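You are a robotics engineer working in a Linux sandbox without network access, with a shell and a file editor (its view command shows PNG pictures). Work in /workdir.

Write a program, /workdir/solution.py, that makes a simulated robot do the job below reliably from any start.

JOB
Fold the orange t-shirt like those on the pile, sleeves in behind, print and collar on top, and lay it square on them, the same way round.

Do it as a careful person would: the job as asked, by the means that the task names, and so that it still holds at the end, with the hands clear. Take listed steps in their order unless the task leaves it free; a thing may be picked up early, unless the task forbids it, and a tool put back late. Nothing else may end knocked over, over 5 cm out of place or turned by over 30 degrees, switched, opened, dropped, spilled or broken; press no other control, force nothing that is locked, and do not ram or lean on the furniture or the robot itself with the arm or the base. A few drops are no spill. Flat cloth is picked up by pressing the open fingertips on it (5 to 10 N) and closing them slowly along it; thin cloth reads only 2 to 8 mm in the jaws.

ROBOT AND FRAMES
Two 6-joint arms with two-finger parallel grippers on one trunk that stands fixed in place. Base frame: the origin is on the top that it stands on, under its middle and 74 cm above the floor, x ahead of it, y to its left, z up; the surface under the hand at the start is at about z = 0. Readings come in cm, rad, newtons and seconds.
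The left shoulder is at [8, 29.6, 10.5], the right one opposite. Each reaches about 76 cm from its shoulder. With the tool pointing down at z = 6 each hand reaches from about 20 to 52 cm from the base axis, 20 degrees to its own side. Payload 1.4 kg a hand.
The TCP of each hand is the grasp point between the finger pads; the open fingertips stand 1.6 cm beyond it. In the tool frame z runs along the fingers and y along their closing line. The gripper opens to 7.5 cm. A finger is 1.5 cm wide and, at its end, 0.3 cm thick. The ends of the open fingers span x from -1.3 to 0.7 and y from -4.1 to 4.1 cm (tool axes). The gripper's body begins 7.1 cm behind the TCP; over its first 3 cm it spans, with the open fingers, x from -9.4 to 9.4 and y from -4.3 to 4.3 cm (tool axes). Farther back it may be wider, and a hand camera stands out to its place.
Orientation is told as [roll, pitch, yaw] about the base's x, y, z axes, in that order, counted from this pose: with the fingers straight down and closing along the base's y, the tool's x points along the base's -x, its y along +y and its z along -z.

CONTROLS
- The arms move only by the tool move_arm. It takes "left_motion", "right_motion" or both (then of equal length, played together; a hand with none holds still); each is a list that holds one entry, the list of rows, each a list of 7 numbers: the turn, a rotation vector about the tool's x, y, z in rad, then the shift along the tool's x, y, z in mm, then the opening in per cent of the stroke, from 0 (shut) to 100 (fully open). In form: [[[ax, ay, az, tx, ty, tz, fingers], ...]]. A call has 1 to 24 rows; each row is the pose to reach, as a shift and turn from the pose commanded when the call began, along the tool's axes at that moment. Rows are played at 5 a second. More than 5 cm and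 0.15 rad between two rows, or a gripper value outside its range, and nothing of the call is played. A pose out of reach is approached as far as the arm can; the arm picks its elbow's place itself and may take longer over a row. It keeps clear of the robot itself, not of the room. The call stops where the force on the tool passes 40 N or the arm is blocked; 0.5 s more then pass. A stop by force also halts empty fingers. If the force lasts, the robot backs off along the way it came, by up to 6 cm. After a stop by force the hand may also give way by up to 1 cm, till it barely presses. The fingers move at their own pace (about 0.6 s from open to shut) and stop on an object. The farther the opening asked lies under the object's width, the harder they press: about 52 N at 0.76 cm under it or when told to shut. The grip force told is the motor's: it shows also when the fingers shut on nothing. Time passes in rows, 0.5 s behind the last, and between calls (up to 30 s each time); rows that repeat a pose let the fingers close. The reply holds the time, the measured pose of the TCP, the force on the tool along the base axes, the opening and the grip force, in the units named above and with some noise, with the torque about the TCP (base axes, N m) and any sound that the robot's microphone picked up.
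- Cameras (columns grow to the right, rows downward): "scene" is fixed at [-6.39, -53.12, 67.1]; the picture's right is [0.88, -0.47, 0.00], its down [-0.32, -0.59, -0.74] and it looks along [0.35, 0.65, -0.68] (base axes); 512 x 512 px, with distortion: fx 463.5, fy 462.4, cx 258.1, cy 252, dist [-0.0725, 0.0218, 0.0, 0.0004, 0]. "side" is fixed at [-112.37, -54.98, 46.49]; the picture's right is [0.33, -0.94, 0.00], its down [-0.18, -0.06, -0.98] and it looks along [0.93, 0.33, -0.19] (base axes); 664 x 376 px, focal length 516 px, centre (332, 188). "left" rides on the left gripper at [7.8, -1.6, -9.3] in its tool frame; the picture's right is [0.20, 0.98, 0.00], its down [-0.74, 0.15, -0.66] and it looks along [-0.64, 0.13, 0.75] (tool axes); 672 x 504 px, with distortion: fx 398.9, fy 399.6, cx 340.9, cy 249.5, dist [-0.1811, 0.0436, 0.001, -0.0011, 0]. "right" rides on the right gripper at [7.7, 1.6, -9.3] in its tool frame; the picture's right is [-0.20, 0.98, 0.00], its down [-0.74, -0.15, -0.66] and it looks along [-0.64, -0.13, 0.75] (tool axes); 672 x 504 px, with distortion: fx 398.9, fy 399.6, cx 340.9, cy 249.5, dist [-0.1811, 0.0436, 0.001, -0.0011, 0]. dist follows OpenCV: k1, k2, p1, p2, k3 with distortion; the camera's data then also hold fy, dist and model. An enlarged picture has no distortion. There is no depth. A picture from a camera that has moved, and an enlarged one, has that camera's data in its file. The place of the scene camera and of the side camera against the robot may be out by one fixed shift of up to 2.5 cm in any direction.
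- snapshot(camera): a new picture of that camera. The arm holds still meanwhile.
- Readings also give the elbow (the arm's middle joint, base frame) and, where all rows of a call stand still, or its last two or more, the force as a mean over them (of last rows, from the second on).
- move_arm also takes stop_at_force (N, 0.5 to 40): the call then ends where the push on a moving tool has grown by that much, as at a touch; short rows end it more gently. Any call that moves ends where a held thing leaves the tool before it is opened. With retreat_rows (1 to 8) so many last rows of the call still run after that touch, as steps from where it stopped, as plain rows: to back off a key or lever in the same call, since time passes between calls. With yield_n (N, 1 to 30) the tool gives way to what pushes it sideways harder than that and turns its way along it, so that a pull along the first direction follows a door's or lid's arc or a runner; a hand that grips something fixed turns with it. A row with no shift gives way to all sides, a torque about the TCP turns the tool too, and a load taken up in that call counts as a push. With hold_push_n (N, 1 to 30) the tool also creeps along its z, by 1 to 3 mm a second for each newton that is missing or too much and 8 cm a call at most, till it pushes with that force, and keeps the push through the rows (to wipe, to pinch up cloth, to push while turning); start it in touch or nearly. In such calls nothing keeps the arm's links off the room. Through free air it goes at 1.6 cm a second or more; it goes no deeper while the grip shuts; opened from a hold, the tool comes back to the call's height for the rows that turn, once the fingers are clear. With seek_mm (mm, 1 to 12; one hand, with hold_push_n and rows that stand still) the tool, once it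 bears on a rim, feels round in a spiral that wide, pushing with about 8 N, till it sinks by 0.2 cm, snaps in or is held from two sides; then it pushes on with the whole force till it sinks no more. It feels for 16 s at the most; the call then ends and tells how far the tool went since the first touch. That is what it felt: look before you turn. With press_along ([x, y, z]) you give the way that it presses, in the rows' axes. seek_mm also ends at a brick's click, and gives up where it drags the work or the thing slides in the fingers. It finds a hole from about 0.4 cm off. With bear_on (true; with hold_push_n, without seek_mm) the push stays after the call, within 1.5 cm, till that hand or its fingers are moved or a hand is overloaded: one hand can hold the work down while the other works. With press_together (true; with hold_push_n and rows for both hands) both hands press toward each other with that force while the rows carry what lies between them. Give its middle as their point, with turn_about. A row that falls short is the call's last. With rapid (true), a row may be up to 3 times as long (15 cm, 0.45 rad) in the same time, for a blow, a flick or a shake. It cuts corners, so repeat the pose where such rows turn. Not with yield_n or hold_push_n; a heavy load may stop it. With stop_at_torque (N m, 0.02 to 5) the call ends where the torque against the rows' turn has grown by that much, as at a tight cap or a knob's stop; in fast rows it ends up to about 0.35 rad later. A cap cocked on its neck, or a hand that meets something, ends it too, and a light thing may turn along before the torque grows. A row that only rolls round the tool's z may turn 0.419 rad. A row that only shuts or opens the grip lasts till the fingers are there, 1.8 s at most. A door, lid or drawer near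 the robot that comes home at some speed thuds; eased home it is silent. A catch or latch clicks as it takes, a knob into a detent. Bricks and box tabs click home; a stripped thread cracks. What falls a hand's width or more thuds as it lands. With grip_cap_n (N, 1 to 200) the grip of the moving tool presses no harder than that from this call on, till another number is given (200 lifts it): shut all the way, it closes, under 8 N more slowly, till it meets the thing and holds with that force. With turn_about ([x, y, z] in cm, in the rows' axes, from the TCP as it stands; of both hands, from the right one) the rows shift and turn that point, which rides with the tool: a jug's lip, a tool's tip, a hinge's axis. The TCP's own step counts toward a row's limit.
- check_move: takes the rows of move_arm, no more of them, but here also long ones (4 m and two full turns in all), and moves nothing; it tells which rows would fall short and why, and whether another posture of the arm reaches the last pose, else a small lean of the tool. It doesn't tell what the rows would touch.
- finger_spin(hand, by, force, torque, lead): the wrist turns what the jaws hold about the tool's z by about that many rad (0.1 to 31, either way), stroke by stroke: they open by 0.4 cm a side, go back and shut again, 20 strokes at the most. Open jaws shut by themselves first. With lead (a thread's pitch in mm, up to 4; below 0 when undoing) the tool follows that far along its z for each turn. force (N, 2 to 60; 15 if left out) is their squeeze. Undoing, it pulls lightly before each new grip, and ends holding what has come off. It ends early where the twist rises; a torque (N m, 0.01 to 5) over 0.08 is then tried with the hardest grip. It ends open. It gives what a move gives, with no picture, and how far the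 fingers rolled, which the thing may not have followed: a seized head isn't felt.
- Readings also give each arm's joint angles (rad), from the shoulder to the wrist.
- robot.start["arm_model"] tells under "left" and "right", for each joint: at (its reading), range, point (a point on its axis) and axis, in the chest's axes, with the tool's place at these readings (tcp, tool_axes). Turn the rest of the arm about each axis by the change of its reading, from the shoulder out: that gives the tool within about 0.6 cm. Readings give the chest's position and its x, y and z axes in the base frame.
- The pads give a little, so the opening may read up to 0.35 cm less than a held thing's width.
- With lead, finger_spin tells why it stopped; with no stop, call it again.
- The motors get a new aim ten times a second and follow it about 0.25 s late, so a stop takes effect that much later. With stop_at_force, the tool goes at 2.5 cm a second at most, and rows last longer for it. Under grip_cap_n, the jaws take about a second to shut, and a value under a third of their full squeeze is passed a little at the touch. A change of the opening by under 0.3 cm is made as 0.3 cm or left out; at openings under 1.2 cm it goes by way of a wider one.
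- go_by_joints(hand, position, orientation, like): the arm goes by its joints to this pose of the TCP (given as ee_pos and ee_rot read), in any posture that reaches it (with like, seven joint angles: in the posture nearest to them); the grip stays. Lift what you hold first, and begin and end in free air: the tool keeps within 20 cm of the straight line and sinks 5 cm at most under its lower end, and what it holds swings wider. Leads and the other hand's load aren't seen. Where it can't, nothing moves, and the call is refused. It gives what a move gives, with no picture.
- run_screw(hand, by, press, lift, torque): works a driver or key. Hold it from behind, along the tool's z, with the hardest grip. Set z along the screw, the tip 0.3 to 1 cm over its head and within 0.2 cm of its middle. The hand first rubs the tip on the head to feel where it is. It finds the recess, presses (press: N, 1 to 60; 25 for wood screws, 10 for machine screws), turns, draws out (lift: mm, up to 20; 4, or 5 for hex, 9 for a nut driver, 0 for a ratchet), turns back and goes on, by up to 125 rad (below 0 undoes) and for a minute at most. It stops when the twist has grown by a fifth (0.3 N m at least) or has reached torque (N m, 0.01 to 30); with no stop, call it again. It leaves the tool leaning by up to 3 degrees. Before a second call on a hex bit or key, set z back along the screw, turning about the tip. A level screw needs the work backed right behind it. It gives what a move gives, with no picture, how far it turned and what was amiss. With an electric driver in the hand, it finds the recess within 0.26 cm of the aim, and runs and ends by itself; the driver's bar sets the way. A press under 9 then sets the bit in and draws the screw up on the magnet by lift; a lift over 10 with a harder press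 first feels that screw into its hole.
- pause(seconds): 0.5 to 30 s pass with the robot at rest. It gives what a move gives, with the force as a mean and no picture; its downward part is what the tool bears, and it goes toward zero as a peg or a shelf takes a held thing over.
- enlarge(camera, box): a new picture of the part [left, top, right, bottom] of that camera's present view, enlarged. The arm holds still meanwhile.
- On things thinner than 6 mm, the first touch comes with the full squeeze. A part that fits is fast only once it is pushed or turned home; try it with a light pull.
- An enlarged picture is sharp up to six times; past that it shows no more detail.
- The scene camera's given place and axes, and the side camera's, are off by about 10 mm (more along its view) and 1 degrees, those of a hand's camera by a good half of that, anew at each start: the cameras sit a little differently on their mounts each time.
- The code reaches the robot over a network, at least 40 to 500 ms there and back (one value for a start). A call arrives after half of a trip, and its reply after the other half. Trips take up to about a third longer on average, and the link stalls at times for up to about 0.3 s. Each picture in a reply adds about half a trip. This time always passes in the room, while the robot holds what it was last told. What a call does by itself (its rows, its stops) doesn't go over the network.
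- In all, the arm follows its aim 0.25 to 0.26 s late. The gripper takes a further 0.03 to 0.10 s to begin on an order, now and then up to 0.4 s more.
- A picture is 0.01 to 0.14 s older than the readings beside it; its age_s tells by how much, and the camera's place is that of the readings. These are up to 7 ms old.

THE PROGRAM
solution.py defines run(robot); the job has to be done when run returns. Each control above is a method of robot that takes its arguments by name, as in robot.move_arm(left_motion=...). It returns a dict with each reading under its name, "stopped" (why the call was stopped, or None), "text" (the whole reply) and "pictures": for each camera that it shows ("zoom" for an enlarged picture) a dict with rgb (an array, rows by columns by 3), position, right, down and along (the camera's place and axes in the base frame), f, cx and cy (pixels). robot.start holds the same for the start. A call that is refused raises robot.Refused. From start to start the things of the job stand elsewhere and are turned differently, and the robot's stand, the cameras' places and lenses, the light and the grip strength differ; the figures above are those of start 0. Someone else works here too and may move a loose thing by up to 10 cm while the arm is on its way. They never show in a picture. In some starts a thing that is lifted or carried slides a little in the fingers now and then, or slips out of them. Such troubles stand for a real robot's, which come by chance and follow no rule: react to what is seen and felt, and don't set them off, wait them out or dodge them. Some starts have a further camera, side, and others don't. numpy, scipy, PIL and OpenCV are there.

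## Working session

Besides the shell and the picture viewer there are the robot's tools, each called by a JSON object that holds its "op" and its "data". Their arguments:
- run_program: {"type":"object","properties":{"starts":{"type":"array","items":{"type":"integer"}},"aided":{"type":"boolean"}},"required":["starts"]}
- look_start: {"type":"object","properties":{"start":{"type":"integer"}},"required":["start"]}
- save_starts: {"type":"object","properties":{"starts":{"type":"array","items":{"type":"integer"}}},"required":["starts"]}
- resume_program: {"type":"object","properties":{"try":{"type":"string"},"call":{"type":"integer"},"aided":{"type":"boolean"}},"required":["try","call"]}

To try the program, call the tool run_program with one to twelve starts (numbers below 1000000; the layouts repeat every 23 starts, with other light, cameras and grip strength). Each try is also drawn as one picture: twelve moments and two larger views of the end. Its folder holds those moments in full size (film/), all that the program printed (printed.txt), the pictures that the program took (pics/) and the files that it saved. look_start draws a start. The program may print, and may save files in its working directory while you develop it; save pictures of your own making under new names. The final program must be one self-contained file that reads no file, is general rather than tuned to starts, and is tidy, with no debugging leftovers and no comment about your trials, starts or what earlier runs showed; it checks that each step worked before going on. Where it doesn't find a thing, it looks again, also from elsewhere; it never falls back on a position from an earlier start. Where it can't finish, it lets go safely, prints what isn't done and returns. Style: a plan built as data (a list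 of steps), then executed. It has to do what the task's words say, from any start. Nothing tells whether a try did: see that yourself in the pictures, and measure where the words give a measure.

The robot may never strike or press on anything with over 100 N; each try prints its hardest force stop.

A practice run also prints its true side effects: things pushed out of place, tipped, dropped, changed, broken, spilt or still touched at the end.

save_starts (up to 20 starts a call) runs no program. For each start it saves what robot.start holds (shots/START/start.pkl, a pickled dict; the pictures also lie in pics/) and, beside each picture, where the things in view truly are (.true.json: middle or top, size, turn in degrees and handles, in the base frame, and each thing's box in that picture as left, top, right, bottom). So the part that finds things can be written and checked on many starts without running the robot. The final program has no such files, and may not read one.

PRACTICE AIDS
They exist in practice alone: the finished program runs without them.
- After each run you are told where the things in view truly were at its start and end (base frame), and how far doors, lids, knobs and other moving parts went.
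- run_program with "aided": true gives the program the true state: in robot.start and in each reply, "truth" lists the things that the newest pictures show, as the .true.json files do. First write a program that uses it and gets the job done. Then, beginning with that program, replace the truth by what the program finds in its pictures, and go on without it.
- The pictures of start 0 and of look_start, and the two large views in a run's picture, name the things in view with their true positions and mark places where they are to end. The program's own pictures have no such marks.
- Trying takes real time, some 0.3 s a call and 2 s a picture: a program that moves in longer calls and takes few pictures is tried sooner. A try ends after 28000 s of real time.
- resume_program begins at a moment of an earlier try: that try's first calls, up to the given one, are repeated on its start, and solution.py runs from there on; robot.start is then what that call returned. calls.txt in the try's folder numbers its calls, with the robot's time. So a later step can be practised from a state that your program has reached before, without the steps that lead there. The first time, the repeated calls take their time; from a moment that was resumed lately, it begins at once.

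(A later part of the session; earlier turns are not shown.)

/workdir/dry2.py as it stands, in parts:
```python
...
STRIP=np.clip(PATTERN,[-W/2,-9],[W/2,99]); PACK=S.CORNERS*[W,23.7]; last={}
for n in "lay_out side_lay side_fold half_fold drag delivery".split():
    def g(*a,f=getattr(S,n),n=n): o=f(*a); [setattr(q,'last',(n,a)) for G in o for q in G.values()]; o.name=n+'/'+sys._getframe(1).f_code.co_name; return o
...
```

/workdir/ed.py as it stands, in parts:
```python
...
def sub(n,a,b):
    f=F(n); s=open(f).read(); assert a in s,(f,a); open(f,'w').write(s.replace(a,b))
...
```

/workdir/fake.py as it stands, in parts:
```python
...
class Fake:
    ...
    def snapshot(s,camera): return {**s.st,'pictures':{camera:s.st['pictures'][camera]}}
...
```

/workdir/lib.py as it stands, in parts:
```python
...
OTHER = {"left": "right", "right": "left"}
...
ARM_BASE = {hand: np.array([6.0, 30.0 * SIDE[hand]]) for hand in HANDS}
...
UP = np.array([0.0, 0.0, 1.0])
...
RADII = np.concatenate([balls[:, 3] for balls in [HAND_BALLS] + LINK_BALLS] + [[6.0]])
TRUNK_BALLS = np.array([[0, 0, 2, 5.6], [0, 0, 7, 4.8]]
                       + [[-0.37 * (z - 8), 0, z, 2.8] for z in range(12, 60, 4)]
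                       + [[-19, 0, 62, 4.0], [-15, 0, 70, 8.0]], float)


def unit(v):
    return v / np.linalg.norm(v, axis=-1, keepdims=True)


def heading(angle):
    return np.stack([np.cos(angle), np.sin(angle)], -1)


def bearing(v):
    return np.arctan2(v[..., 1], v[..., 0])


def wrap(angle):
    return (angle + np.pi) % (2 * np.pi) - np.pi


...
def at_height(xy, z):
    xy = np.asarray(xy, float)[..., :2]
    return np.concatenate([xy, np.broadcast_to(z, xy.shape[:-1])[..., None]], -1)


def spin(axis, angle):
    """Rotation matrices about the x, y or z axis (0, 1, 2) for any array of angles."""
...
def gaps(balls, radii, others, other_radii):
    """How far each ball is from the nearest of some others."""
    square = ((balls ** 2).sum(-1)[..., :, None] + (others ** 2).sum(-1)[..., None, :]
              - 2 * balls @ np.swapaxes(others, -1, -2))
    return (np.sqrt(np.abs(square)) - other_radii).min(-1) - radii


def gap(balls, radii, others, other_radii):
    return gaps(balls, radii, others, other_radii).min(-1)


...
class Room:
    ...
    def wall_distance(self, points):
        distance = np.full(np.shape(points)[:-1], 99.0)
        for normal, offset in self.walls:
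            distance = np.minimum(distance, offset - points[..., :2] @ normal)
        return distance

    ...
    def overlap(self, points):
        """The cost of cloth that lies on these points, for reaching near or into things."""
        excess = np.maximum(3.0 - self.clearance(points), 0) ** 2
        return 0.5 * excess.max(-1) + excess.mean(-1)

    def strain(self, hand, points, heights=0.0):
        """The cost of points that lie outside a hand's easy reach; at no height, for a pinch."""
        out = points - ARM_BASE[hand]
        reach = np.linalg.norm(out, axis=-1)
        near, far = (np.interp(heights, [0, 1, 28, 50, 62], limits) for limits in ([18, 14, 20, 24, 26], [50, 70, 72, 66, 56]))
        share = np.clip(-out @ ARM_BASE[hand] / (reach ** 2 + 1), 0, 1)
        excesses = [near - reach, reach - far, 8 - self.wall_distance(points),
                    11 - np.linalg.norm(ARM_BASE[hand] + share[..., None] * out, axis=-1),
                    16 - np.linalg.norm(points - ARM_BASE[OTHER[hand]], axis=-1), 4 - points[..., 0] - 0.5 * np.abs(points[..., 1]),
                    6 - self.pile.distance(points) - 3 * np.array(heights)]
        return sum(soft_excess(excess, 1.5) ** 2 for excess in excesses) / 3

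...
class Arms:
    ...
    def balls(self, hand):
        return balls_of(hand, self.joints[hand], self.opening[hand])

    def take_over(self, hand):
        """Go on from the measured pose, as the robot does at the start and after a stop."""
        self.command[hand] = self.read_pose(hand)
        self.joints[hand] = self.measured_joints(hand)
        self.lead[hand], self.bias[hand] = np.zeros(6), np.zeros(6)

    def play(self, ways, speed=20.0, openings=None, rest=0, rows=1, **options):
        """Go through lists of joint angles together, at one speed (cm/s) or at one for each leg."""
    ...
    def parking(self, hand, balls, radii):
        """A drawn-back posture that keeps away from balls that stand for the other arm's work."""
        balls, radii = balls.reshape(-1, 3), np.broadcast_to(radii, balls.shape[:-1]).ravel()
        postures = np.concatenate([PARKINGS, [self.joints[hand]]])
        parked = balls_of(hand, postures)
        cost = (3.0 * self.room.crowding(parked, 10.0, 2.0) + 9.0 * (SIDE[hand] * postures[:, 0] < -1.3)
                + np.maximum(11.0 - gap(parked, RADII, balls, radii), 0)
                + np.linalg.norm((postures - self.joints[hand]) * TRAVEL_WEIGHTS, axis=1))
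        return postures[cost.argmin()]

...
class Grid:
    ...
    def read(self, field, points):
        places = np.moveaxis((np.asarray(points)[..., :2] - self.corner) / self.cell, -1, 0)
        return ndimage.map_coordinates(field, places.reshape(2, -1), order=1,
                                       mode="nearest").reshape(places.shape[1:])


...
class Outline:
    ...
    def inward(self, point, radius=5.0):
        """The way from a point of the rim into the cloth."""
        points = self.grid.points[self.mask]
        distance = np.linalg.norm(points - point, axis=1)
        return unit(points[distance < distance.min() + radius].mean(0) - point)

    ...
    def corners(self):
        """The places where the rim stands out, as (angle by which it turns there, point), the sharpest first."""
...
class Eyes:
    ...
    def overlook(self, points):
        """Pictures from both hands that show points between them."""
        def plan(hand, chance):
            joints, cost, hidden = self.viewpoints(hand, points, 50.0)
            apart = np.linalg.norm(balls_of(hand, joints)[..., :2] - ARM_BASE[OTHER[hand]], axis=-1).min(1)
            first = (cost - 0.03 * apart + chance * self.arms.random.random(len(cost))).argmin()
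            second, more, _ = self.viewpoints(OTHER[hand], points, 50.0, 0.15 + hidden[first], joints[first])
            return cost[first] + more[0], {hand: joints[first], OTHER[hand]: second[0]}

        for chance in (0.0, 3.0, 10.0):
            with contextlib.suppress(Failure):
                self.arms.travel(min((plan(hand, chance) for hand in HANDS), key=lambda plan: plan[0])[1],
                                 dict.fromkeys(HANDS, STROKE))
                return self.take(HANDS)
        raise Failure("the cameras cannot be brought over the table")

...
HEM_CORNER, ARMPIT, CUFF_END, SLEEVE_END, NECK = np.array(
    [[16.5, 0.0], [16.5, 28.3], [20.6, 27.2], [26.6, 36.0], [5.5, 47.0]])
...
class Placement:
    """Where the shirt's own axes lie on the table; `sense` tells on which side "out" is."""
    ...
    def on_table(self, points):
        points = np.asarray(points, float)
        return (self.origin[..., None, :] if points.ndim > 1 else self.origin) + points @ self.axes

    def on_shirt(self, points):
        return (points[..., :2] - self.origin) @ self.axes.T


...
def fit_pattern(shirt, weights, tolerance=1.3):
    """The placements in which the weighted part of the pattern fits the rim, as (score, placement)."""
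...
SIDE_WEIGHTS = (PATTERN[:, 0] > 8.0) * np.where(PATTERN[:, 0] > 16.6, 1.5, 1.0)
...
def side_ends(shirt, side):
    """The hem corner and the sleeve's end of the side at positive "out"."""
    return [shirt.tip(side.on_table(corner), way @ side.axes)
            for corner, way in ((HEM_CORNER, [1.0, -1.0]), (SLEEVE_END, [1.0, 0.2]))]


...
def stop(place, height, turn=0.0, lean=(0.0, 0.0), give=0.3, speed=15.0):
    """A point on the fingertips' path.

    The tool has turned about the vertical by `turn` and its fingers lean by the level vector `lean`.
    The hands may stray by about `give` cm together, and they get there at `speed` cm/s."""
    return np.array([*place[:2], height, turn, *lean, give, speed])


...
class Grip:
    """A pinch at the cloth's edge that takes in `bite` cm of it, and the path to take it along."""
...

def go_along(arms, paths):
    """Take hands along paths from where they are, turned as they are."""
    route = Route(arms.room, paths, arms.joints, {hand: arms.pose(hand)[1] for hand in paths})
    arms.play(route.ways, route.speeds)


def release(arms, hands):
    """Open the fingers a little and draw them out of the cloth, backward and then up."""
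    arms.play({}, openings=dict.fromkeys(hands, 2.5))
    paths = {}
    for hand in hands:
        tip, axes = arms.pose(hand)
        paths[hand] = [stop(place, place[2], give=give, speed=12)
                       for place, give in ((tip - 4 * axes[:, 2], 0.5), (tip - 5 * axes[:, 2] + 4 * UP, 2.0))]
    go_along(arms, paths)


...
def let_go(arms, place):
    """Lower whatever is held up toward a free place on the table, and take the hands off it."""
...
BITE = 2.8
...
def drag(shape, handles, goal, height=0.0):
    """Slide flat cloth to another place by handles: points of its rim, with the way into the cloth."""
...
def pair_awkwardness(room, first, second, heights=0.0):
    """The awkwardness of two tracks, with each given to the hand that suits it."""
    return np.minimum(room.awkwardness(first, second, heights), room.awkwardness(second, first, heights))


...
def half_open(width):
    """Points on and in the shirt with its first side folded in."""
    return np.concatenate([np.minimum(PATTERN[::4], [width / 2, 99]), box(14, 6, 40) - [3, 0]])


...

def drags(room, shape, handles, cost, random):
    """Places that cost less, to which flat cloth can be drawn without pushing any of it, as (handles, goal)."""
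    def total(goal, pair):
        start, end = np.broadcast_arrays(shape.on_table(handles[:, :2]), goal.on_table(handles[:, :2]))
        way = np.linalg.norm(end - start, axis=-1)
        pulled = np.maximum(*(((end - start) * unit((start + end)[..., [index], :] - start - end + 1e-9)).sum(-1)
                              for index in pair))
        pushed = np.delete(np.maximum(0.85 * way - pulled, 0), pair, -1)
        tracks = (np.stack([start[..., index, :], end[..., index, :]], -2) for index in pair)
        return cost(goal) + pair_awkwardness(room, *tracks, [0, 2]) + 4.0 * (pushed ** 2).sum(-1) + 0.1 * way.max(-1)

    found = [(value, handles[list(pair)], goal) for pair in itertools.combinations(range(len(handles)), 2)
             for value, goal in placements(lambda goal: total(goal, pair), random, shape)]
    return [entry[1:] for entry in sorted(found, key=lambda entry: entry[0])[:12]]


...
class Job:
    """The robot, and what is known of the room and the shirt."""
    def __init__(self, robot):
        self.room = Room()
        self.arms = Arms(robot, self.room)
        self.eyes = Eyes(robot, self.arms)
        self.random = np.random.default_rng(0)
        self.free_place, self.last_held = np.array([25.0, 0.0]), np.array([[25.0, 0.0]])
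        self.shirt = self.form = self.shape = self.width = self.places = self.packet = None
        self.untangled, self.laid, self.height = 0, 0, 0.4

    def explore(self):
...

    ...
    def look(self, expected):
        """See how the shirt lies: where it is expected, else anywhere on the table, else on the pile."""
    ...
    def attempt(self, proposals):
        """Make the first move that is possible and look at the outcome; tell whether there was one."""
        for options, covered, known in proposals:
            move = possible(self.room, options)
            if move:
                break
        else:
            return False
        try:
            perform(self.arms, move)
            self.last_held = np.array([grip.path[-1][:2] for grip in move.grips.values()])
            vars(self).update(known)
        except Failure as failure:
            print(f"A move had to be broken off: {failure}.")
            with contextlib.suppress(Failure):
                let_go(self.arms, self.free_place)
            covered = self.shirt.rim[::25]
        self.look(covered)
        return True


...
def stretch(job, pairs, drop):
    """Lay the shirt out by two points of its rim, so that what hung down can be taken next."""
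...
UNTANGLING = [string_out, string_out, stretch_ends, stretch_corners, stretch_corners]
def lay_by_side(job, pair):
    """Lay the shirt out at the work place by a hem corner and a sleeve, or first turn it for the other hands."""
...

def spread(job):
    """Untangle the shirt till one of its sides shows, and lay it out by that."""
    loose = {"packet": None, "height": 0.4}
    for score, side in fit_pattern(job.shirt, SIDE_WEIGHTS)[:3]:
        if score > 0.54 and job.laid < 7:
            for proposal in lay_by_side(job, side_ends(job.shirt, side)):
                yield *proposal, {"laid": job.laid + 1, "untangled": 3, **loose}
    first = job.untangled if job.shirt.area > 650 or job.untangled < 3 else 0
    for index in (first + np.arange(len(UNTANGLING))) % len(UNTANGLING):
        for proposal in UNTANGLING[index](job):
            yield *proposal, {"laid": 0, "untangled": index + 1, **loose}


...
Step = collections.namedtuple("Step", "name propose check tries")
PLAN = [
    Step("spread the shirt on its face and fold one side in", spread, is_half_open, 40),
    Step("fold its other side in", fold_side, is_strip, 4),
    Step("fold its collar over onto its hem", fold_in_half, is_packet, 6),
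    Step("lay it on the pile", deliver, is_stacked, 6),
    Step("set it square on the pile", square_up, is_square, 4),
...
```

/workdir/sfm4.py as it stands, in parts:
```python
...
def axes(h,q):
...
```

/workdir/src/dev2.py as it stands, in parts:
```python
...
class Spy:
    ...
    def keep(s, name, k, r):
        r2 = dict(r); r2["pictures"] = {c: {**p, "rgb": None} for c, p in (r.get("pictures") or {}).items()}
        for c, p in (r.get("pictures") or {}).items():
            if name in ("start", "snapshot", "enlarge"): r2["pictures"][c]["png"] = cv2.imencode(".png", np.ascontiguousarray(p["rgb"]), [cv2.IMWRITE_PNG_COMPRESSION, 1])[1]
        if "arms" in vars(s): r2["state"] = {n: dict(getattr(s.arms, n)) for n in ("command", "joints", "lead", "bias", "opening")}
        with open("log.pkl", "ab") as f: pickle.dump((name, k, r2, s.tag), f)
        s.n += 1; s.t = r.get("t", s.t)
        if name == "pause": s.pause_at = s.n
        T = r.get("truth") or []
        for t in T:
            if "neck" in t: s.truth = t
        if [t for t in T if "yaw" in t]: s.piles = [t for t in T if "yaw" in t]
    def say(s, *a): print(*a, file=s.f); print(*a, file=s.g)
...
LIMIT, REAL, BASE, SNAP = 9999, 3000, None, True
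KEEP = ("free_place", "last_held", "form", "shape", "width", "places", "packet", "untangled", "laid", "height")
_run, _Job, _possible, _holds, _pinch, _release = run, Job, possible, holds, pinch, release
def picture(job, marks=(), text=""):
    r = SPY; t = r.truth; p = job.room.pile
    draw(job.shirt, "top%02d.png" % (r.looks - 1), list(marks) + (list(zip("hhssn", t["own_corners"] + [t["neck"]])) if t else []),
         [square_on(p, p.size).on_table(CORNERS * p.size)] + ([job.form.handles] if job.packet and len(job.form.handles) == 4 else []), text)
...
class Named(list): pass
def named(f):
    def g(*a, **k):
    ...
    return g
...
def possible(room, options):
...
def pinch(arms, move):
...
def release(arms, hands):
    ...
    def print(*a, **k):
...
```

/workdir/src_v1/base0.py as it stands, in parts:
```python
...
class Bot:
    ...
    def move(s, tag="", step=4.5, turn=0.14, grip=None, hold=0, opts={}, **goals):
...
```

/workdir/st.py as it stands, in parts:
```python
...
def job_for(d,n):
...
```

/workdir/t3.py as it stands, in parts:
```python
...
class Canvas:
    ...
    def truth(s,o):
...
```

View /workdir/v/m.png

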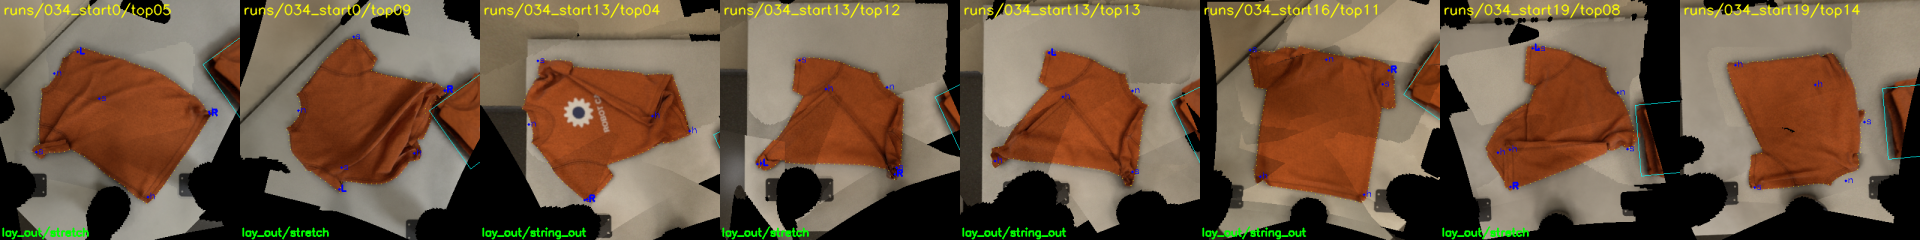

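```bash
cd /workdir && cat ed.py build.sh src/cfg.py && python3 - <<'E'
from ed import *
sub('p1','''[[-19, 0, 62, 4.0], [-15, 0, 70, 8.0]], float)
''','''[[-19, 0, 62, 4.0], [-15, 0, 70, 8.0]], float)
STAND_BALLS = np.concatenate([TRUNK_BALLS, [[6, y, 1, 4.2] for y in (-39, -21, 21, 39)]])
''')
sub('p2','''        return np.concatenate([
            (self.wall_distance(balls) - RADII)[..., :-2] - 2.5,
            gaps(balls[..., :-3, :], RADII[:-3], TRUNK_BALLS[:, :3], TRUNK_BALLS[:, 3]) - 1.5,
''','''        other_shoulder = balls[..., -1:, :] * [1, -1, 1] + np.outer([5.0, 13.0], UP)
        return np.concatenate([
            (self.wall_distance(balls) - RADII)[..., :-2] - 2.5,
            gaps(balls[..., :-3, :], RADII[:-3], STAND_BALLS[:, :3], STAND_BALLS[:, 3]) - 1.5,
            gaps(balls[..., :-6, :], RADII[:-6], other_shoulder, 7.5) - 2.5,
''')
sub('p2','16 - np.linalg.norm(points - ARM_BASE[OTHER[hand]], axis=-1)','22 - np.linalg.norm(points - ARM_BASE[OTHER[hand]], axis=-1)')
sub('p2','np.maximum(11.0 - gap(parked, RADII, balls, radii), 0)','np.linalg.norm(np.maximum(11.0 - gaps(parked, RADII, balls, radii)[:, :-2], 0), axis=1)')
sub('p7','''    arms.play({}, openings=dict.fromkeys(hands, 2.5))
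    paths = {}''','''    with contextlib.suppress(Failure):
        arms.play({}, openings=dict.fromkeys(hands, 2.5))
    paths = {}''')
sub('p7','''    go_along(arms, paths)


def perform''','''    with contextlib.suppress(Failure):
        go_along(arms, paths)


def perform''')
sub('pa','''        self.untangled, self.laid, self.height = 0, 0, 0.4
''','''        self.untangled, self.laid, self.height, self.balked = 0, 0, 0.4, []
''')
sub('pa','''            move = possible(self.room, options)
            if move:
                break''','''            move = possible(self.room, options)
            if move and not any(sum(np.linalg.norm(grip.point - point) < 3.0 for point in self.balked) > 1
                                for grip in move.grips.values()):
                break''')
sub('pa','''            vars(self).update(known)
''','''            vars(self).update(known, balked=[])
''')
sub('pa','''            with contextlib.suppress(Failure):
                let_go(self.arms, self.free_place)
            covered''','''            self.balked = self.balked[-6:] + [grip.point for grip in move.grips.values()]
            with contextlib.suppress(Failure):
                let_go(self.arms, self.free_place)
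            covered''')
sub('pa','''def spread(job):''','''def fetch(job, pair):
    """Draw the shirt over the table till the hands can take two points of its rim."""
    room, shirt = job.room, job.shirt
    shape = Placement(shirt.centre, 0.0, 1)
    rim = [point for _, point in shirt.corners()[:4]]
    while len(rim) < 9:
        rim.append(shirt.rim[np.linalg.norm(shirt.rim[:, None] - rim, axis=-1).min(1).argmax()])
    handles = np.array([[*shape.on_shirt(point), *shape.axes @ shirt.inward(point)] for point in rim])

    def cost(goal):
        ends = (goal.on_table(shape.on_shirt(point) + 2.0 * heading(np.arange(3) * 2.1)) for point in pair)
        return pair_awkwardness(room, *ends) + room.overlap(goal.on_table(handles[:, :2]))

    for held, goal in drags(room, shape, handles, cost, job.random, 0.3):
        if cost(goal) < 0.5 * cost(shape):
            yield drag(shape, held, goal), goal.on_table(1.1 * handles[:, :2])


def spread(job):''')
sub('p9','def drags(room, shape, handles, cost, random):','def drags(room, shape, handles, cost, random, care=4.0):')
sub('p9','+ 4.0 * (pushed ** 2)','+ care * (pushed ** 2)')
sub('p9','''    found = [(value, handles[list(pair)], goal) for pair in itertools.combinations(range(len(handles)), 2)
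''','''    pairs = sorted(itertools.combinations(range(len(handles)), 2),
                   key=lambda pair: pair_awkwardness(room, *shape.on_table(handles[list(pair), :2])[:, None]))
    found = [(value, handles[list(pair)], goal) for pair in pairs[:14]
''')
E
./build.sh src/dev2.py src/cfg.py; cat > t23.py <<'E'
from st import *
import time
for d,n in (('0',5),('0',9),('13',4),('13',12),('16',11),('19',8),('19',14),('2',14)):
    job=job_for('034_start'+d,n); s=job.shirt; sc,side=fit_pattern(s,SIDE_WEIGHTS)[0]; e=side_ends(s,side); t=time.time()
    shape=Placement(s.centre,0.,1)
    for i,(opt,cov) in enumerate(fetch(job,e)):
        m=possible(job.room,opt)
        if m: print(d,n,e,i,'%.1f'%m.cost,[(h,g.point,g.path[-1][:4]) for h,g in m.grips.items()],'%.1fs'%(time.time()-t)); break
    else: print(d,n,'none')
E
OMP_NUM_THREADS=1 python3 t23.py | sed 's/array//g'
```

```text
import glob
def F(n): return glob.glob('/workdir/src/%s*.py'%n)[0]
def sub(n,a,b):
    f=F(n); s=open(f).read(); assert a in s,(f,a); open(f,'w').write(s.replace(a,b))
def between(n,a,b,new):
    f=F(n); s=open(f).read(); i=s.index(a); j=s.index(b,i) if b else len(s); open(f,'w').write(s[:i]+new+s[j:])
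#!/bin/sh
cd /workdir; cat src/p[1-9a-c]_*.py > lib.py; cat lib.py "$@" > solution.py
REAL = 2200
0 5 [([  0.2, -10.5]), ([15.8, 24. ])] 0 1.1 [('right', ([ 27.4, -29.5]), ([ 25.3, -33.3,   0.6,  -0.2])), ('left', ([46. , 10.3]), ([49.3,  0.8,  0.6, -0.2]))] 0.7s
0 9 [([ 48.2, -33. ]), ([63.8, -4.2])] 0 1.0 [('right', ([18.3, -0.4]), ([7.2, 9.4, 0.6, 0. ])), ('left', ([29.8, 13.3]), ([18. , 21.5,  0.6,  0. ]))] 0.9s
13 4 [([34., -4.]), ([13.2, 26.8])] 0 3.6 [('left', ([34.3, -3.3]), ([42.1, -9.6,  0.6,  0.3])), ('right', ([50.9,  2. ]), ([55.3, -1.1,  0.6,  0.3]))] 0.7s
13 12 [([13.8, 43. ]), ([45. , 31.2])] 1 1.6 [('right', ([10.3,  1.2]), ([ 2. ,  8.3,  0.6, -0.9])), ('left', ([41.7, 13.5]), ([29.6, -6.4,  0.6, -0.9]))] 1.2s
16 11 [([10.8, 16.5]), ([48.8, 17.8])] 0 0.1 [('right', ([ 43.8, -24.1]), ([ 50.7, -32.3,   0.6,   0.2])), ('left', ([29.6, 13.5]), ([31.6,  0.1,  0.6,  0.2]))] 0.7s
19 8 [([24.8, 21.2]), ([56. ,  8.2])] 0 0.1 [('left', ([13.5, 14. ]), ([12.2, -1. ,  0.6,  0.5])), ('right', ([ 48.7, -14.4]), ([54. , -8.9,  0.6,  0.5]))] 0.7s
19 14 [([45.5, 23. ]), ([ 8.5, 16. ])] 0 1.4 [('right', ([47.8, -8.4]), ([54.9, -7.6,  0.6,  0.2])), ('left', ([46.2,  6.9]), ([50.5,  6.4,  0.6,  0.2]))] 0.8s
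2 14 [([18.2, 25.2]), ([50., 10.])] 0 0.4 [('left', ([49.3,  8.8]), ([47.9, 19.8,  0.6,  0.8])), ('right', ([ 27.8, -20.5]), ([ 52. , -14.1,   0.6,   0.8]))] 0.7s
```

```bash
cd /workdir && cat > src/x1.py <<'E'

# ---- experiment: side lay parameters
P = {}; RND = np.random.default_rng(int(time.time() * 1e6) % 100000)
def side_lay(shirt, ends, goal, width):
    corner, sleeve = ends.values()
    line, out, fold, grips = unit(sleeve - corner), goal.axes[0], width / 2, {}
    turn = wrap(bearing((SLEEVE_END - HEM_CORNER) @ goal.axes) - bearing(line))
    a, b, t, w, v = P["hang"], P["fold"], P["tilt"], P["sweep"], P["speed"]
    for (hand, end), held, sign in zip(ends.items(), (15.5, 24.3), (-1, 1)):
        path = [stop(end + BITE * shirt.inward(end), 10, give=3, speed=18)]
        rows = [(-27, 1.57, 7, 5.0, a, t, 0.0, 4.0, 25)]
        if P["shake"]: rows += [(-27, 1.57, x, 5.0 + z, a, t, 0.0, 4.0, 40) for x, z in ((14, 2), (5, -1), (14, 2), (5, -1), (9, 0))]
        rows += [(-27, 1.57, -0.5 - w, 2.5, a, t, -0.2, 1.5, 12), (-22, 1.50, -0.6 * w, 0.0, a, t, -0.2, 0.8, v), (-10, 1.36, -0.2 * w, 0.0, a, 0.5 * t, -0.3, 1.0, v),
                 (2, 1.03, 0, 0.5, (a + b) / 2, 0, -0.4, 0.8, v), (fold, 1.0, 0, 0.8, b, 0, -0.3, 0.6, 12), (fold, 1.57, 0, 0.3, b, 0, 0.1, 0.5, 14), (fold, np.pi, 1.2, 1.2, b, 0, 0.8, 0.3, 12)]
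        for foot, slope, shift, lift, span, tilt, lean, give, speed in rows:
            span = np.sqrt(span ** 2 + 8.8 ** 2 - (8.8 - tilt) ** 2)
            place = goal.on_table([foot + shift + (held - foot) * np.cos(slope), 18.4 + sign * span / 2])
            path.append(stop(place, lift - sign * tilt / 2 + 0.4 * max(tilt, 0) + (held - foot) * np.sin(slope), turn, lean * out, give, speed))
        grips[hand] = Grip(end, shirt.inward(end) - sign * line, path, 3.0, 0.5)
    return [grips]
side_lay = named(side_lay)
def perform(arms, move):
    pinch(arms, move); r = move.route
    if JOB.doing[:8] == "side_lay":
        SPY.say("   PARAM", {k: round(float(x), 1) for k, x in P.items()})
        if P["wait"]:
            k = int(np.argmax(r.speeds == 12)); 
            while r.speeds[k] == 12: k += 1
            arms.play({h: w[:k] for h, w in r.ways.items()}, r.speeds[:k]); im = SPY.snapshot(camera="scene")["pictures"]["scene"]["rgb"]
            cv2.imwrite("hang%02d.png" % SPY.looks, im[..., ::-1])
            arms.play({h: w[k:] for h, w in r.ways.items()}, r.speeds[k:]); release(arms, move.grips); return
    arms.play(r.ways, r.speeds); release(arms, move.grips)
def spread(job):
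    s = job.shirt; K = np.array(SPY.truth["own_corners"])[:, :2]; C = np.array([p for a, p in s.corners() if a > 0.4])
    E = {c: C[np.linalg.norm(C - k, axis=1).argmin()] for c, k in zip("aBbA", K) if np.linalg.norm(C - k, axis=1).min() < (6 if c in "aB" else 4)}
    ok = lambda p: p[0] in E and p[1] in E and np.linalg.norm(E[p[0]] - E[p[1]]) > 17
    sides = sorted(filter(ok, ("aA", "Bb")), key=lambda p: sum(np.linalg.norm(E[c] - K["aBbA".index(c)]) for c in p))
    P.update(hang=RND.uniform(27, 34), fold=RND.uniform(30, 34), tilt=RND.uniform(-2, 7), shake=RND.random() < 0.35, sweep=RND.uniform(0, 8), speed=RND.uniform(12.5, 24), wait=RND.random() < 0.5)
    for p in sides:
        pair = [E[c] for c in p]; best = min(v[0][0] for v in job.places.values())
        for sweep in (P["sweep"], 0.0):
            P["sweep"] = sweep
            for cost, goal, hands in sorted(((*place, hands) for hands in job.places for place in job.places[hands]), key=lambda place: place[0]):
                if cost < best + 9: yield side_lay(s, dict(zip(hands, pair)), goal, job.width), goal.on_table(half_open(job.width)), {"untangled": 3, "laid": 0}
        for proposal in lay_by_side(job, pair): yield *proposal, {"untangled": 3, "laid": 0}
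    for p in sides:
        if job.laid < 2:
            for proposal in fetch(job, [E[c] for c in p]): yield *proposal, {"laid": job.laid + 1}
    if job.untangled >= 2:
        for p in filter(ok, ("Ab", "aB", "ab", "AB")):
            if max(np.linalg.norm(E[c] - job.last_held, axis=1).min() for c in p) > 7:
                for proposal in stretch(job, [[E[c] for c in p]], 40.0 if p in ("Ab", "aB") else 29.0): yield *proposal, {"untangled": 3, "laid": 0}
    first = job.untangled if job.shirt.area > 650 or job.untangled < 3 else 0
    for index in (first + np.arange(len(UNTANGLING))) % len(UNTANGLING):
        for proposal in UNTANGLING[index](job): yield *proposal, {"laid": 0, "untangled": index + 1}
PLAN[0] = Step("x", spread, lambda job: None, 99)
REAL = 2300
E
sed -i 's/"untangled", "laid", "height")/"untangled", "laid", "height", "balked")/' src/dev2.py; ./build.sh src/dev2.py src/x1.py; cat dry2.py
```

```text
# whole-program dry run with a kinematic robot and scripted shapes:  dry2.py layout seed
import os,sys; os.makedirs('/tmp/dry/%s'%sys.argv[1],exist_ok=True); os.chdir('/tmp/dry/%s'%sys.argv[1]); os.system('rm -f *')
import fake,solution as S,numpy as np,pickle,time,rooms
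from solution import Placement,heading,PATTERN,inside
k=int(sys.argv[1]); rng=np.random.default_rng(int(sys.argv[2])); rb=fake.Fake(k); R=rooms.room_of(k); W=21.3
def cached(n,place):
    o=pickle.load(open('/workdir/cache/009_start%s.pkl'%n,'rb')); return place(o['rim'][::5])
c=np.array(rb.start['truth'][0]['centre'][:2]); st={'poly':cached('2_look0',lambda r:r-r.mean(0)+c),'gear':None,'P':None}
def noisy(P,s=1.0):
    c=P.on_table([0,15]); a=P.collar+s*0.05*rng.normal(); return Placement(c+s*1.2*rng.normal(size=2)-15*heading(a),a,P.sense)
def cm(views,grid,h,pile=None):
    m=inside(st['poly'],grid.points)
    if h>4: m|=R.pile.distance(grid.points)<0
    if st['gear'] is not None: m&=np.linalg.norm(grid.points-st['gear'],axis=-1)>4
    return 1.0*m,np.ones(m.shape,bool)
S.cloth_map=cm; S.print_height=lambda v,m,g:g; S.find_pile=lambda *a:None
def survey(arms,eyes): vars(arms.room).update(vars(R)); R.pile.size=np.array([20.8,22.2]); return c
S.survey=survey
STRIP=np.clip(PATTERN,[-W/2,-9],[W/2,99]); PACK=S.CORNERS*[W,23.7]; last={}
for n in "lay_out side_lay side_fold half_fold drag delivery".split():
    def g(*a,f=getattr(S,n),n=n): o=f(*a); [setattr(q,'last',(n,a)) for G in o for q in G.values()]; o.name=n+'/'+sys._getframe(1).f_code.co_name; return o
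    setattr(S,n,g)
perform=S.perform
def perf(arms,move):
    perform(arms,move); n,a=next(iter(move.grips.values())).last; gear=None; P=st['P']; sh=st.get('sh')
    if n=='lay_out':
        P=noisy(a[2]); f=rng.choice([-1,1])
        if len(a[1])==1: sh=cached('2_look1',lambda r:(r-r.mean(0))[:,::-1]-[24,0])
        elif a[3]==24: sh=np.maximum(Placement((0,0),np.radians(105.7),1).on_table(PATTERN-[20,18]),[-30,-99])
        else: sh=cached(rng.choice(['2_look3','27_look3','48_look3','71_look3']),lambda r:(r-[r[:,0].min()+2,r[:,1].mean()])*[-1,f])
    if n=='side_lay': P=noisy(a[2]); sh=np.minimum(PATTERN,[W/2,99]); st['up']=not st.get('up',rng.random()<.5); gear=[-3,25] if st['up'] else None
    if n=='side_fold': sh=STRIP
    if n=='half_fold': P=noisy(S.folded(S.towed(P,*a[3])),.7); sh=PACK
    if n=='drag': P=noisy(a[2],.4)
    if n=='delivery': P=noisy(a[2],1.5)
    if sh is PACK: gear=[0,7.5]
    st.update(P=P,sh=sh,poly=P.on_table(sh),gear=None if gear is None else P.on_table(gear))
S.perform=perf
t=time.time(); S.run(rb); print(open('brief.txt').read() if len(sys.argv)>3 else 'L%d '%k+' '.join(l.split()[1].split('/')[l.split()[1].startswith('lay_out')]+':'+l.split('after ')[1].split()[0] if l.startswith('  >') else l.strip() for l in open('brief.txt') if not l.startswith(('LOOK','   ok','   wid','   pile','SURV','   TRUE'))),round(time.time()-t))
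```

```bash
cd /workdir && cat > dry3.py <<'E'
# replay saved states through the dev build's attempt() with the fake robot: dry3.py run_start look...
import os,sys; os.makedirs('/tmp/dry/x',exist_ok=True); os.chdir('/tmp/dry/x'); os.system('rm -f *')
import fake,solution as S,numpy as np,pickle,time
for arg in sys.argv[1:]:
    d,n=arg.split(':'); n=int(n); rb=fake.Fake(int(d.split('start')[1])%23); S.BASE=(d,n); S.SPY=S.Spy(rb); S.SPY.pause_at=0
    job=S.Job(S.SPY); job.explore(); S.SPY.truth=job.old['truth']; job.look=lambda e:None
    for h in S.HANDS: job.arms.take_over(h)
    t=time.time(); job.attempt(S.PLAN[0].propose(job)); print(arg,open('brief.txt').read().replace('\n',' ')[:400],'%.1fs'%(time.time()-t))
E
PYTHONPATH=/workdir OMP_NUM_THREADS=1 python3 dry3.py 034_start9:9 034_start19:5 034_start13:4 034_start5:10 034_start1:4 034_start10:5 034_start3:4 034_start4:17 034_start6:6 034_start0:1
```

```text
Traceback (most recent call last):
  File "/workdir/dry3.py", line 3, in <module>
    import fake,solution as S,numpy as np,pickle,time
  File "/workdir/fake.py", line 4, in <module>
    import solution as S
  File "/workdir/solution.py", line 6, in <module>
    import cv2
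ModuleNotFoundError: No module named 'cv2'
```

```bash
cd /workdir && OMP_NUM_THREADS=1 python3 dry3.py 034_start9:9 034_start19:5 034_start13:4 034_start5:10 034_start1:4 034_start10:5 034_start3:4 034_start4:17 034_start6:6 034_start0:1
```

```text
034_start9:9   > side_lay/spread [54.7 -0.4] -137 -1 22.686271245285944 cost 1.3 after 0 L[40.3  9.4] R[14.2 -8.2]    widths 0.3 0.3    PARAM {'hang': 31.2, 'fold': 32.0, 'tilt': 0.9, 'shake': 0.0, 'sweep': 3.2, 'speed': 12.6, 'wait': 1.0}  1.4s
034_start19:5   > side_lay/spread [ 34.9 -19.6] 105 -1 23.05007234870758 cost 0.9 after 1 R[ 46.2 -22. ] L[51.6 13.5]    widths 0.3 0.3    PARAM {'hang': 32.2, 'fold': 32.7, 'tilt': -1.6, 'shake': 0.0, 'sweep': 3.7, 'speed': 15.3, 'wait': 0.0}  0.8s
034_start13:4   > drag/fetch [38.1 23.3] 0 1 [38.8 15.3] 15 1 cost 3.6 after 28 L[34.3 -3.3] R[50.9  2. ]    widths 0.3 0.3  1.7s
034_start5:10   > side_lay/spread [ 18.6 -17.4] 35 1 22.66959724061256 cost 5.2 after 0 R[ 14.8 -20.3] L[ 2.8 11.4]    widths 0.3 0.3    PARAM {'hang': 27.3, 'fold': 31.5, 'tilt': 5.2, 'shake': 0.0, 'sweep': 1.8, 'speed': 23.8, 'wait': 0.0}  0.7s
034_start1:4   > side_lay/spread [56.4 26.6] -128 -1 23.571668632985116 cost 2.3 after 4 L[19.4 15. ] R[ 39.5 -15.3]    widths 0.3 0.3    PARAM {'hang': 33.9, 'fold': 32.0, 'tilt': 5.6, 'shake': 1.0, 'sweep': 7.3, 'speed': 23.0, 'wait': 1.0}  1.0s
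034_start10:5   > side_lay/spread [33.8 33.6] -103 1 22.785257584169308 cost 0.8 after 0 L[44.2 33.7] R[39.3 -0.3]    widths 0.3 0.3    PARAM {'hang': 31.3, 'fold': 32.3, 'tilt': -1.0, 'shake': 0.0, 'sweep': 2.4, 'speed': 16.2, 'wait': 1.0}  0.8s
034_start3:4   > lay_out/stretch [ 8.1 -5.5] -75 1 40.0 cost 0.5 after 4 L[31.4 21.4] R[42.8 -9.2]    widths 0.3 0.3  1.3s
034_start4:17   > side_lay/spread [ 33.3 -25.7] 101 -1 23.203372885619345 cost 1.7 after 2 R[ 43.8 -25.3] L[54.   6.8]    widths 0.3 0.3    PARAM {'hang': 32.6, 'fold': 30.6, 'tilt': 5.1, 'shake': 1.0, 'sweep': 5.3, 'speed': 18.7, 'wait': 1.0}  1.6s
034_start6:6   > side_lay/spread [54.6  1.5] -138 -1 21.585502592375533 cost 1.4 after 0 L[37.5 13.3] R[ 45.8 -20.3]    widths 0.3 0.3    PARAM {'hang': 32.9, 'fold': 30.3, 'tilt': 5.6, 'shake': 1.0, 'sweep': 1.7, 'speed': 16.4, 'wait': 1.0}  1.0s
034_start0:1   > lay_out/string_out [ 52.4 -22.8] 31 1 48.0 0.0 cost 0.5 after 0 R[ 22.3 -22.9]    widths 0.3  0.5s
```

{"op": "run_program", "data": {"starts": [23,29,32,7,8,14,25,15,42,27,33,12], "aided": true}}

```text
start 23: the program ran to its end; ended at 607 s after 308 calls; force stops 0; side effects: none; picture: runs/035_start23/film.png
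truly, at the start (base frame, cm): orange t-shirt middle [16.4, -9.9, 2.6], its own corners (two of the hem, then the upper outer ends) [[12.0, -12.3, 0.2], [17.9, -10.2, 2.7], [4.0, -11.7, 0.2], [21.2, -17.2, 0.1]], the middle of its top edge [13.4, 2.3, 0.3], 20% lying open; folded orange t-shirt middle [40.2, -42.7, 3.1], turned -52.0 degrees; folded orange t-shirt middle [40.2, -43.0, 1.0], turned -54.0 degrees
truly, at the end (base frame, cm): orange t-shirt middle [21.2, -3.2, 0.9], its own corners (two of the hem, then the upper outer ends) [[31.2, -21.9, 0.2], [46.8, 5.6, 0.2], [19.6, 20.6, 2.5], [5.7, -10.4, 0.4]], the middle of its top edge [13.4, -4.9, 0.6], 69% lying open

start 29: the program ran to its end; ended at 719 s after 339 calls; force stops 0; side effects: none; picture: runs/035_start29/film.png
truly, at the start (base frame, cm): orange t-shirt middle [17.8, -8.1, 2.6], its own corners (two of the hem, then the upper outer ends) [[13.3, -10.3, 0.2], [19.3, -8.5, 2.7], [5.3, -9.5, 0.2], [22.4, -15.6, 0.1]], the middle of its top edge [15.1, 4.2, 0.3], 20% lying open; folded orange t-shirt middle [51.2, -37.1, 3.1], turned -17.0 degrees; folded orange t-shirt middle [50.8, -37.2, 1.0], turned -19.0 degrees
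truly, at the end (base frame, cm): orange t-shirt middle [37.6, -14.6, 0.9], its own corners (two of the hem, then the upper outer ends) [[53.0, 5.8, 0.4], [56.7, -10.1, 1.5], [25.7, -16.5, 1.8], [19.3, 1.0, 0.7]], the middle of its top edge [23.8, -26.3, 0.2], 63% lying open; folded orange t-shirt middle [51.2, -37.1, 3.1], turned -17.0 degrees; folded orange t-shirt middle [50.8, -37.2, 1.0], turned -19.0 degrees

start 32: the program ran to its end; ended at 623 s after 364 calls; force stops 0; side effects: none; picture: runs/035_start32/film.png
truly, at the start (base frame, cm): orange t-shirt middle [16.2, -4.9, 2.6], its own corners (two of the hem, then the upper outer ends) [[11.4, -6.4, 0.2], [17.6, -5.5, 2.7], [3.6, -4.3, 0.2], [19.5, -13.0, 0.1]], the middle of its top edge [15.5, 7.7, 0.3], 20% lying open; folded orange t-shirt middle [50.5, -45.1, 3.1], turned -28.0 degrees; folded orange t-shirt middle [49.7, -44.6, 1.0], turned -31.0 degrees
truly, at the end (base frame, cm): orange t-shirt middle [42.1, -10.0, 1.1], its own corners (two of the hem, then the upper outer ends) [[26.7, -28.3, 1.4], [17.0, -12.5, 0.2], [38.9, 10.4, 0.1], [48.6, -3.1, 0.5]], the middle of its top edge [56.2, -2.4, 0.4], 61% lying open

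start 7: the program ran to its end; ended at 623 s after 312 calls; force stops 0; side effects: none; picture: runs/035_start7/film.png
truly, at the start (base frame, cm): orange t-shirt middle [15.7, -5.8, 2.6], its own corners (two of the hem, then the upper outer ends) [[11.1, -7.6, 0.2], [17.1, -6.3, 2.7], [3.1, -5.9, 0.2], [19.5, -13.7, 0.1]], the middle of its top edge [14.3, 6.7, 0.3], 20% lying open; folded orange t-shirt middle [48.1, -40.4, 3.1], turned -53.0 degrees; folded orange t-shirt middle [48.1, -40.8, 1.0], turned -56.0 degrees
truly, at the end (base frame, cm): orange t-shirt middle [38.2, -12.9, 1.0], its own corners (two of the hem, then the upper outer ends) [[60.4, -9.6, 2.3], [47.4, 6.4, 0.2], [25.7, 1.6, 1.0], [28.7, -20.5, 2.2]], the middle of its top edge [22.4, -24.9, 0.2], 64% lying open; folded orange t-shirt middle [48.1, -40.4, 3.1], turned -53.0 degrees; folded orange t-shirt middle [48.1, -40.8, 1.0], turned -56.0 degrees

start 8: the program ran to its end; ended at 591 s after 329 calls; force stops 0; side effects: none; picture: runs/035_start8/film.png
truly, at the start (base frame, cm): orange t-shirt middle [17.3, -5.6, 2.6], its own corners (two of the hem, then the upper outer ends) [[12.9, -8.0, 0.2], [18.7, -6.0, 2.7], [4.8, -7.3, 0.2], [22.0, -13.1, 0.1]], the middle of its top edge [14.4, 6.6, 0.3], 20% lying open; folded orange t-shirt middle [40.8, -43.7, 3.1], turned -51.0 degrees; folded orange t-shirt middle [40.8, -43.9, 1.0], turned -53.0 degrees
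truly, at the end (base frame, cm): orange t-shirt middle [34.3, -14.0, 1.1], its own corners (two of the hem, then the upper outer ends) [[52.9, -12.1, 0.6], [50.6, -0.2, 0.3], [21.5, 4.2, 0.1], [21.5, -21.3, 1.6]], the middle of its top edge [21.4, -21.3, 0.9], 55% lying open; folded orange t-shirt middle [40.8, -43.7, 3.1], turned -51.0 degrees; folded orange t-shirt middle [40.8, -43.9, 1.0], turned -53.0 degrees

start 14: the program ran to its end; ended at 597 s after 320 calls; force stops 0; side effects: none; picture: runs/035_start14/film.png
truly, at the start (base frame, cm): orange t-shirt middle [19.1, -10.0, 2.6], its own corners (two of the hem, then the upper outer ends) [[14.2, -9.6, 0.2], [20.2, -11.0, 2.7], [7.7, -4.7, 0.2], [19.2, -18.8, 0.1]], the middle of its top edge [23.3, 1.9, 0.3], 20% lying open; folded orange t-shirt middle [40.6, -37.4, 3.1], turned -64.0 degrees; folded orange t-shirt middle [40.2, -37.1, 1.0], turned -66.0 degrees
truly, at the end (base frame, cm): orange t-shirt middle [33.5, -13.1, 1.1], its own corners (two of the hem, then the upper outer ends) [[49.4, 5.2, 0.3], [57.4, -14.5, 1.4], [22.9, -17.6, 1.5], [19.7, 3.7, 0.1]], the middle of its top edge [22.1, -22.2, 0.2], 59% lying open; folded orange t-shirt middle [40.6, -37.4, 3.1], turned -64.0 degrees; folded orange t-shirt middle [40.2, -37.1, 1.0], turned -66.0 degrees

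start 25: the program ran to its end; ended at 624 s after 291 calls; force stops 0; side effects: none; picture: runs/035_start25/film.png
truly, at the start (base frame, cm): orange t-shirt middle [19.9, -1.0, 2.6], its own corners (two of the hem, then the upper outer ends) [[15.3, 0.6, 0.2], [20.7, -2.3, 2.7], [10.2, 7.0, 0.2], [17.8, -9.5, 0.1]], the middle of its top edge [27.0, 9.5, 0.3], 20% lying open; folded orange t-shirt middle [23.3, -51.9, 3.1], turned -107.0 degrees; folded orange t-shirt middle [23.2, -51.6, 1.0], turned -109.0 degrees
truly, at the end (base frame, cm): orange t-shirt middle [29.3, -3.8, 1.0], its own corners (two of the hem, then the upper outer ends) [[24.7, -28.6, 1.5], [44.5, -23.8, 0.2], [49.0, 9.9, 0.6], [27.9, 6.2, 1.5]], the middle of its top edge [23.8, 4.1, 0.2], 62% lying open

start 15: the program ran to its end; ended at 612 s after 332 calls; force stops 0; side effects: none; picture: runs/035_start15/film.png
truly, at the start (base frame, cm): orange t-shirt middle [21.3, 4.1, 2.6], its own corners (two of the hem, then the upper outer ends) [[16.9, 6.4, 0.2], [21.8, 2.7, 2.7], [12.8, 13.5, 0.2], [17.8, -4.0, 0.1]], the middle of its top edge [29.7, 13.4, 0.3], 20% lying open; folded orange t-shirt middle [28.9, -42.5, 3.1], turned -102.0 degrees; folded orange t-shirt middle [28.7, -42.6, 1.0], turned -105.0 degrees
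truly, at the end (base frame, cm): orange t-shirt middle [29.7, 2.1, 0.9], its own corners (two of the hem, then the upper outer ends) [[25.8, 20.4, 0.7], [37.6, 20.7, 0.2], [44.6, -8.2, 0.1], [27.3, -9.9, 0.8]], the middle of its top edge [24.6, -16.3, 0.2], 67% lying open

start 42: the program ran to its end; ended at 692 s after 332 calls; force stops 0; side effects: none; picture: runs/035_start42/film.png
truly, at the start (base frame, cm): orange t-shirt middle [19.6, -1.5, 2.6], its own corners (two of the hem, then the upper outer ends) [[15.1, 0.8, 0.2], [20.2, -2.9, 2.7], [11.0, 7.8, 0.2], [16.2, -9.6, 0.1]], the middle of its top edge [27.9, 7.9, 0.3], 19% lying open; folded orange t-shirt middle [26.3, -36.9, 3.1], turned -84.0 degrees; folded orange t-shirt middle [26.4, -36.2, 1.0], turned -87.0 degrees
truly, at the end (base frame, cm): orange t-shirt middle [28.0, 4.5, 0.9], its own corners (two of the hem, then the upper outer ends) [[45.1, 23.9, 0.2], [24.1, 28.9, 1.1], [25.5, -7.4, 2.0], [46.2, -7.6, 0.9]], the middle of its top edge [20.8, -3.5, 0.2], 60% lying open; folded orange t-shirt middle [26.3, -36.9, 3.1], turned -84.0 degrees; folded orange t-shirt middle [26.4, -36.2, 1.0], turned -87.0 degrees

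start 27: the program ran to its end; ended at 631 s after 297 calls; force stops 0; side effects: none; picture: runs/035_start27/film.png
truly, at the start (base frame, cm): orange t-shirt middle [12.8, 2.8, 2.6], its own corners (two of the hem, then the upper outer ends) [[8.1, 4.3, 0.2], [13.6, 1.5, 2.7], [2.9, 10.5, 0.2], [10.9, -5.8, 0.1]], the middle of its top edge [19.5, 13.5, 0.3], 20% lying open; folded orange t-shirt middle [27.2, -49.5, 3.1], turned -86.0 degrees; folded orange t-shirt middle [27.2, -49.0, 1.0], turned -89.0 degrees
truly, at the end (base frame, cm): orange t-shirt middle [28.6, 4.5, 0.9], its own corners (two of the hem, then the upper outer ends) [[22.2, 29.0, 1.8], [38.1, 19.8, 0.2], [48.2, -1.0, 0.8], [28.0, -4.4, 0.9]], the middle of its top edge [25.8, -14.1, 0.2], 61% lying open

start 33: the program ran to its end; ended at 580 s after 324 calls; force stops 0; side effects: none; picture: runs/035_start33/film.png
truly, at the start (base frame, cm): orange t-shirt middle [21.9, 6.8, 2.6], its own corners (two of the hem, then the upper outer ends) [[17.9, 9.8, 0.2], [22.2, 5.3, 2.7], [15.2, 17.4, 0.2], [17.2, -0.6, 0.1]], the middle of its top edge [31.8, 14.5, 0.3], 20% lying open; folded orange t-shirt middle [29.3, -27.9, 3.1], turned -109.0 degrees; folded orange t-shirt middle [29.1, -27.5, 1.0], turned -111.0 degrees
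truly, at the end (base frame, cm): orange t-shirt middle [27.8, 10.9, 0.9], its own corners (two of the hem, then the upper outer ends) [[42.3, 31.4, 0.2], [24.0, 34.4, 0.7], [26.1, -0.5, 1.0], [44.6, 3.8, 0.9]], the middle of its top edge [20.4, -7.9, 0.2], 64% lying open; folded orange t-shirt middle [29.3, -27.9, 3.1], turned -109.0 degrees; folded orange t-shirt middle [29.1, -27.5, 1.0], turned -111.0 degrees

start 12: the program ran to its end; ended at 621 s after 359 calls; force stops 0; side effects: none; picture: runs/035_start12/film.png
truly, at the start (base frame, cm): orange t-shirt middle [22.9, 15.1, 2.6], its own corners (two of the hem, then the upper outer ends) [[19.4, 18.7, 0.2], [23.0, 13.6, 2.7], [17.8, 26.6, 0.2], [17.1, 8.5, 0.1]], the middle of its top edge [33.9, 21.2, 0.3], 20% lying open
truly, at the end (base frame, cm): orange t-shirt middle [33.1, 14.4, 1.1], its own corners (two of the hem, then the upper outer ends) [[30.6, 37.3, 0.2], [41.0, 31.3, 0.2], [54.5, 4.5, 1.1], [27.8, 2.2, 2.3]], the middle of its top edge [28.7, -1.9, 0.2], 58% lying open
```

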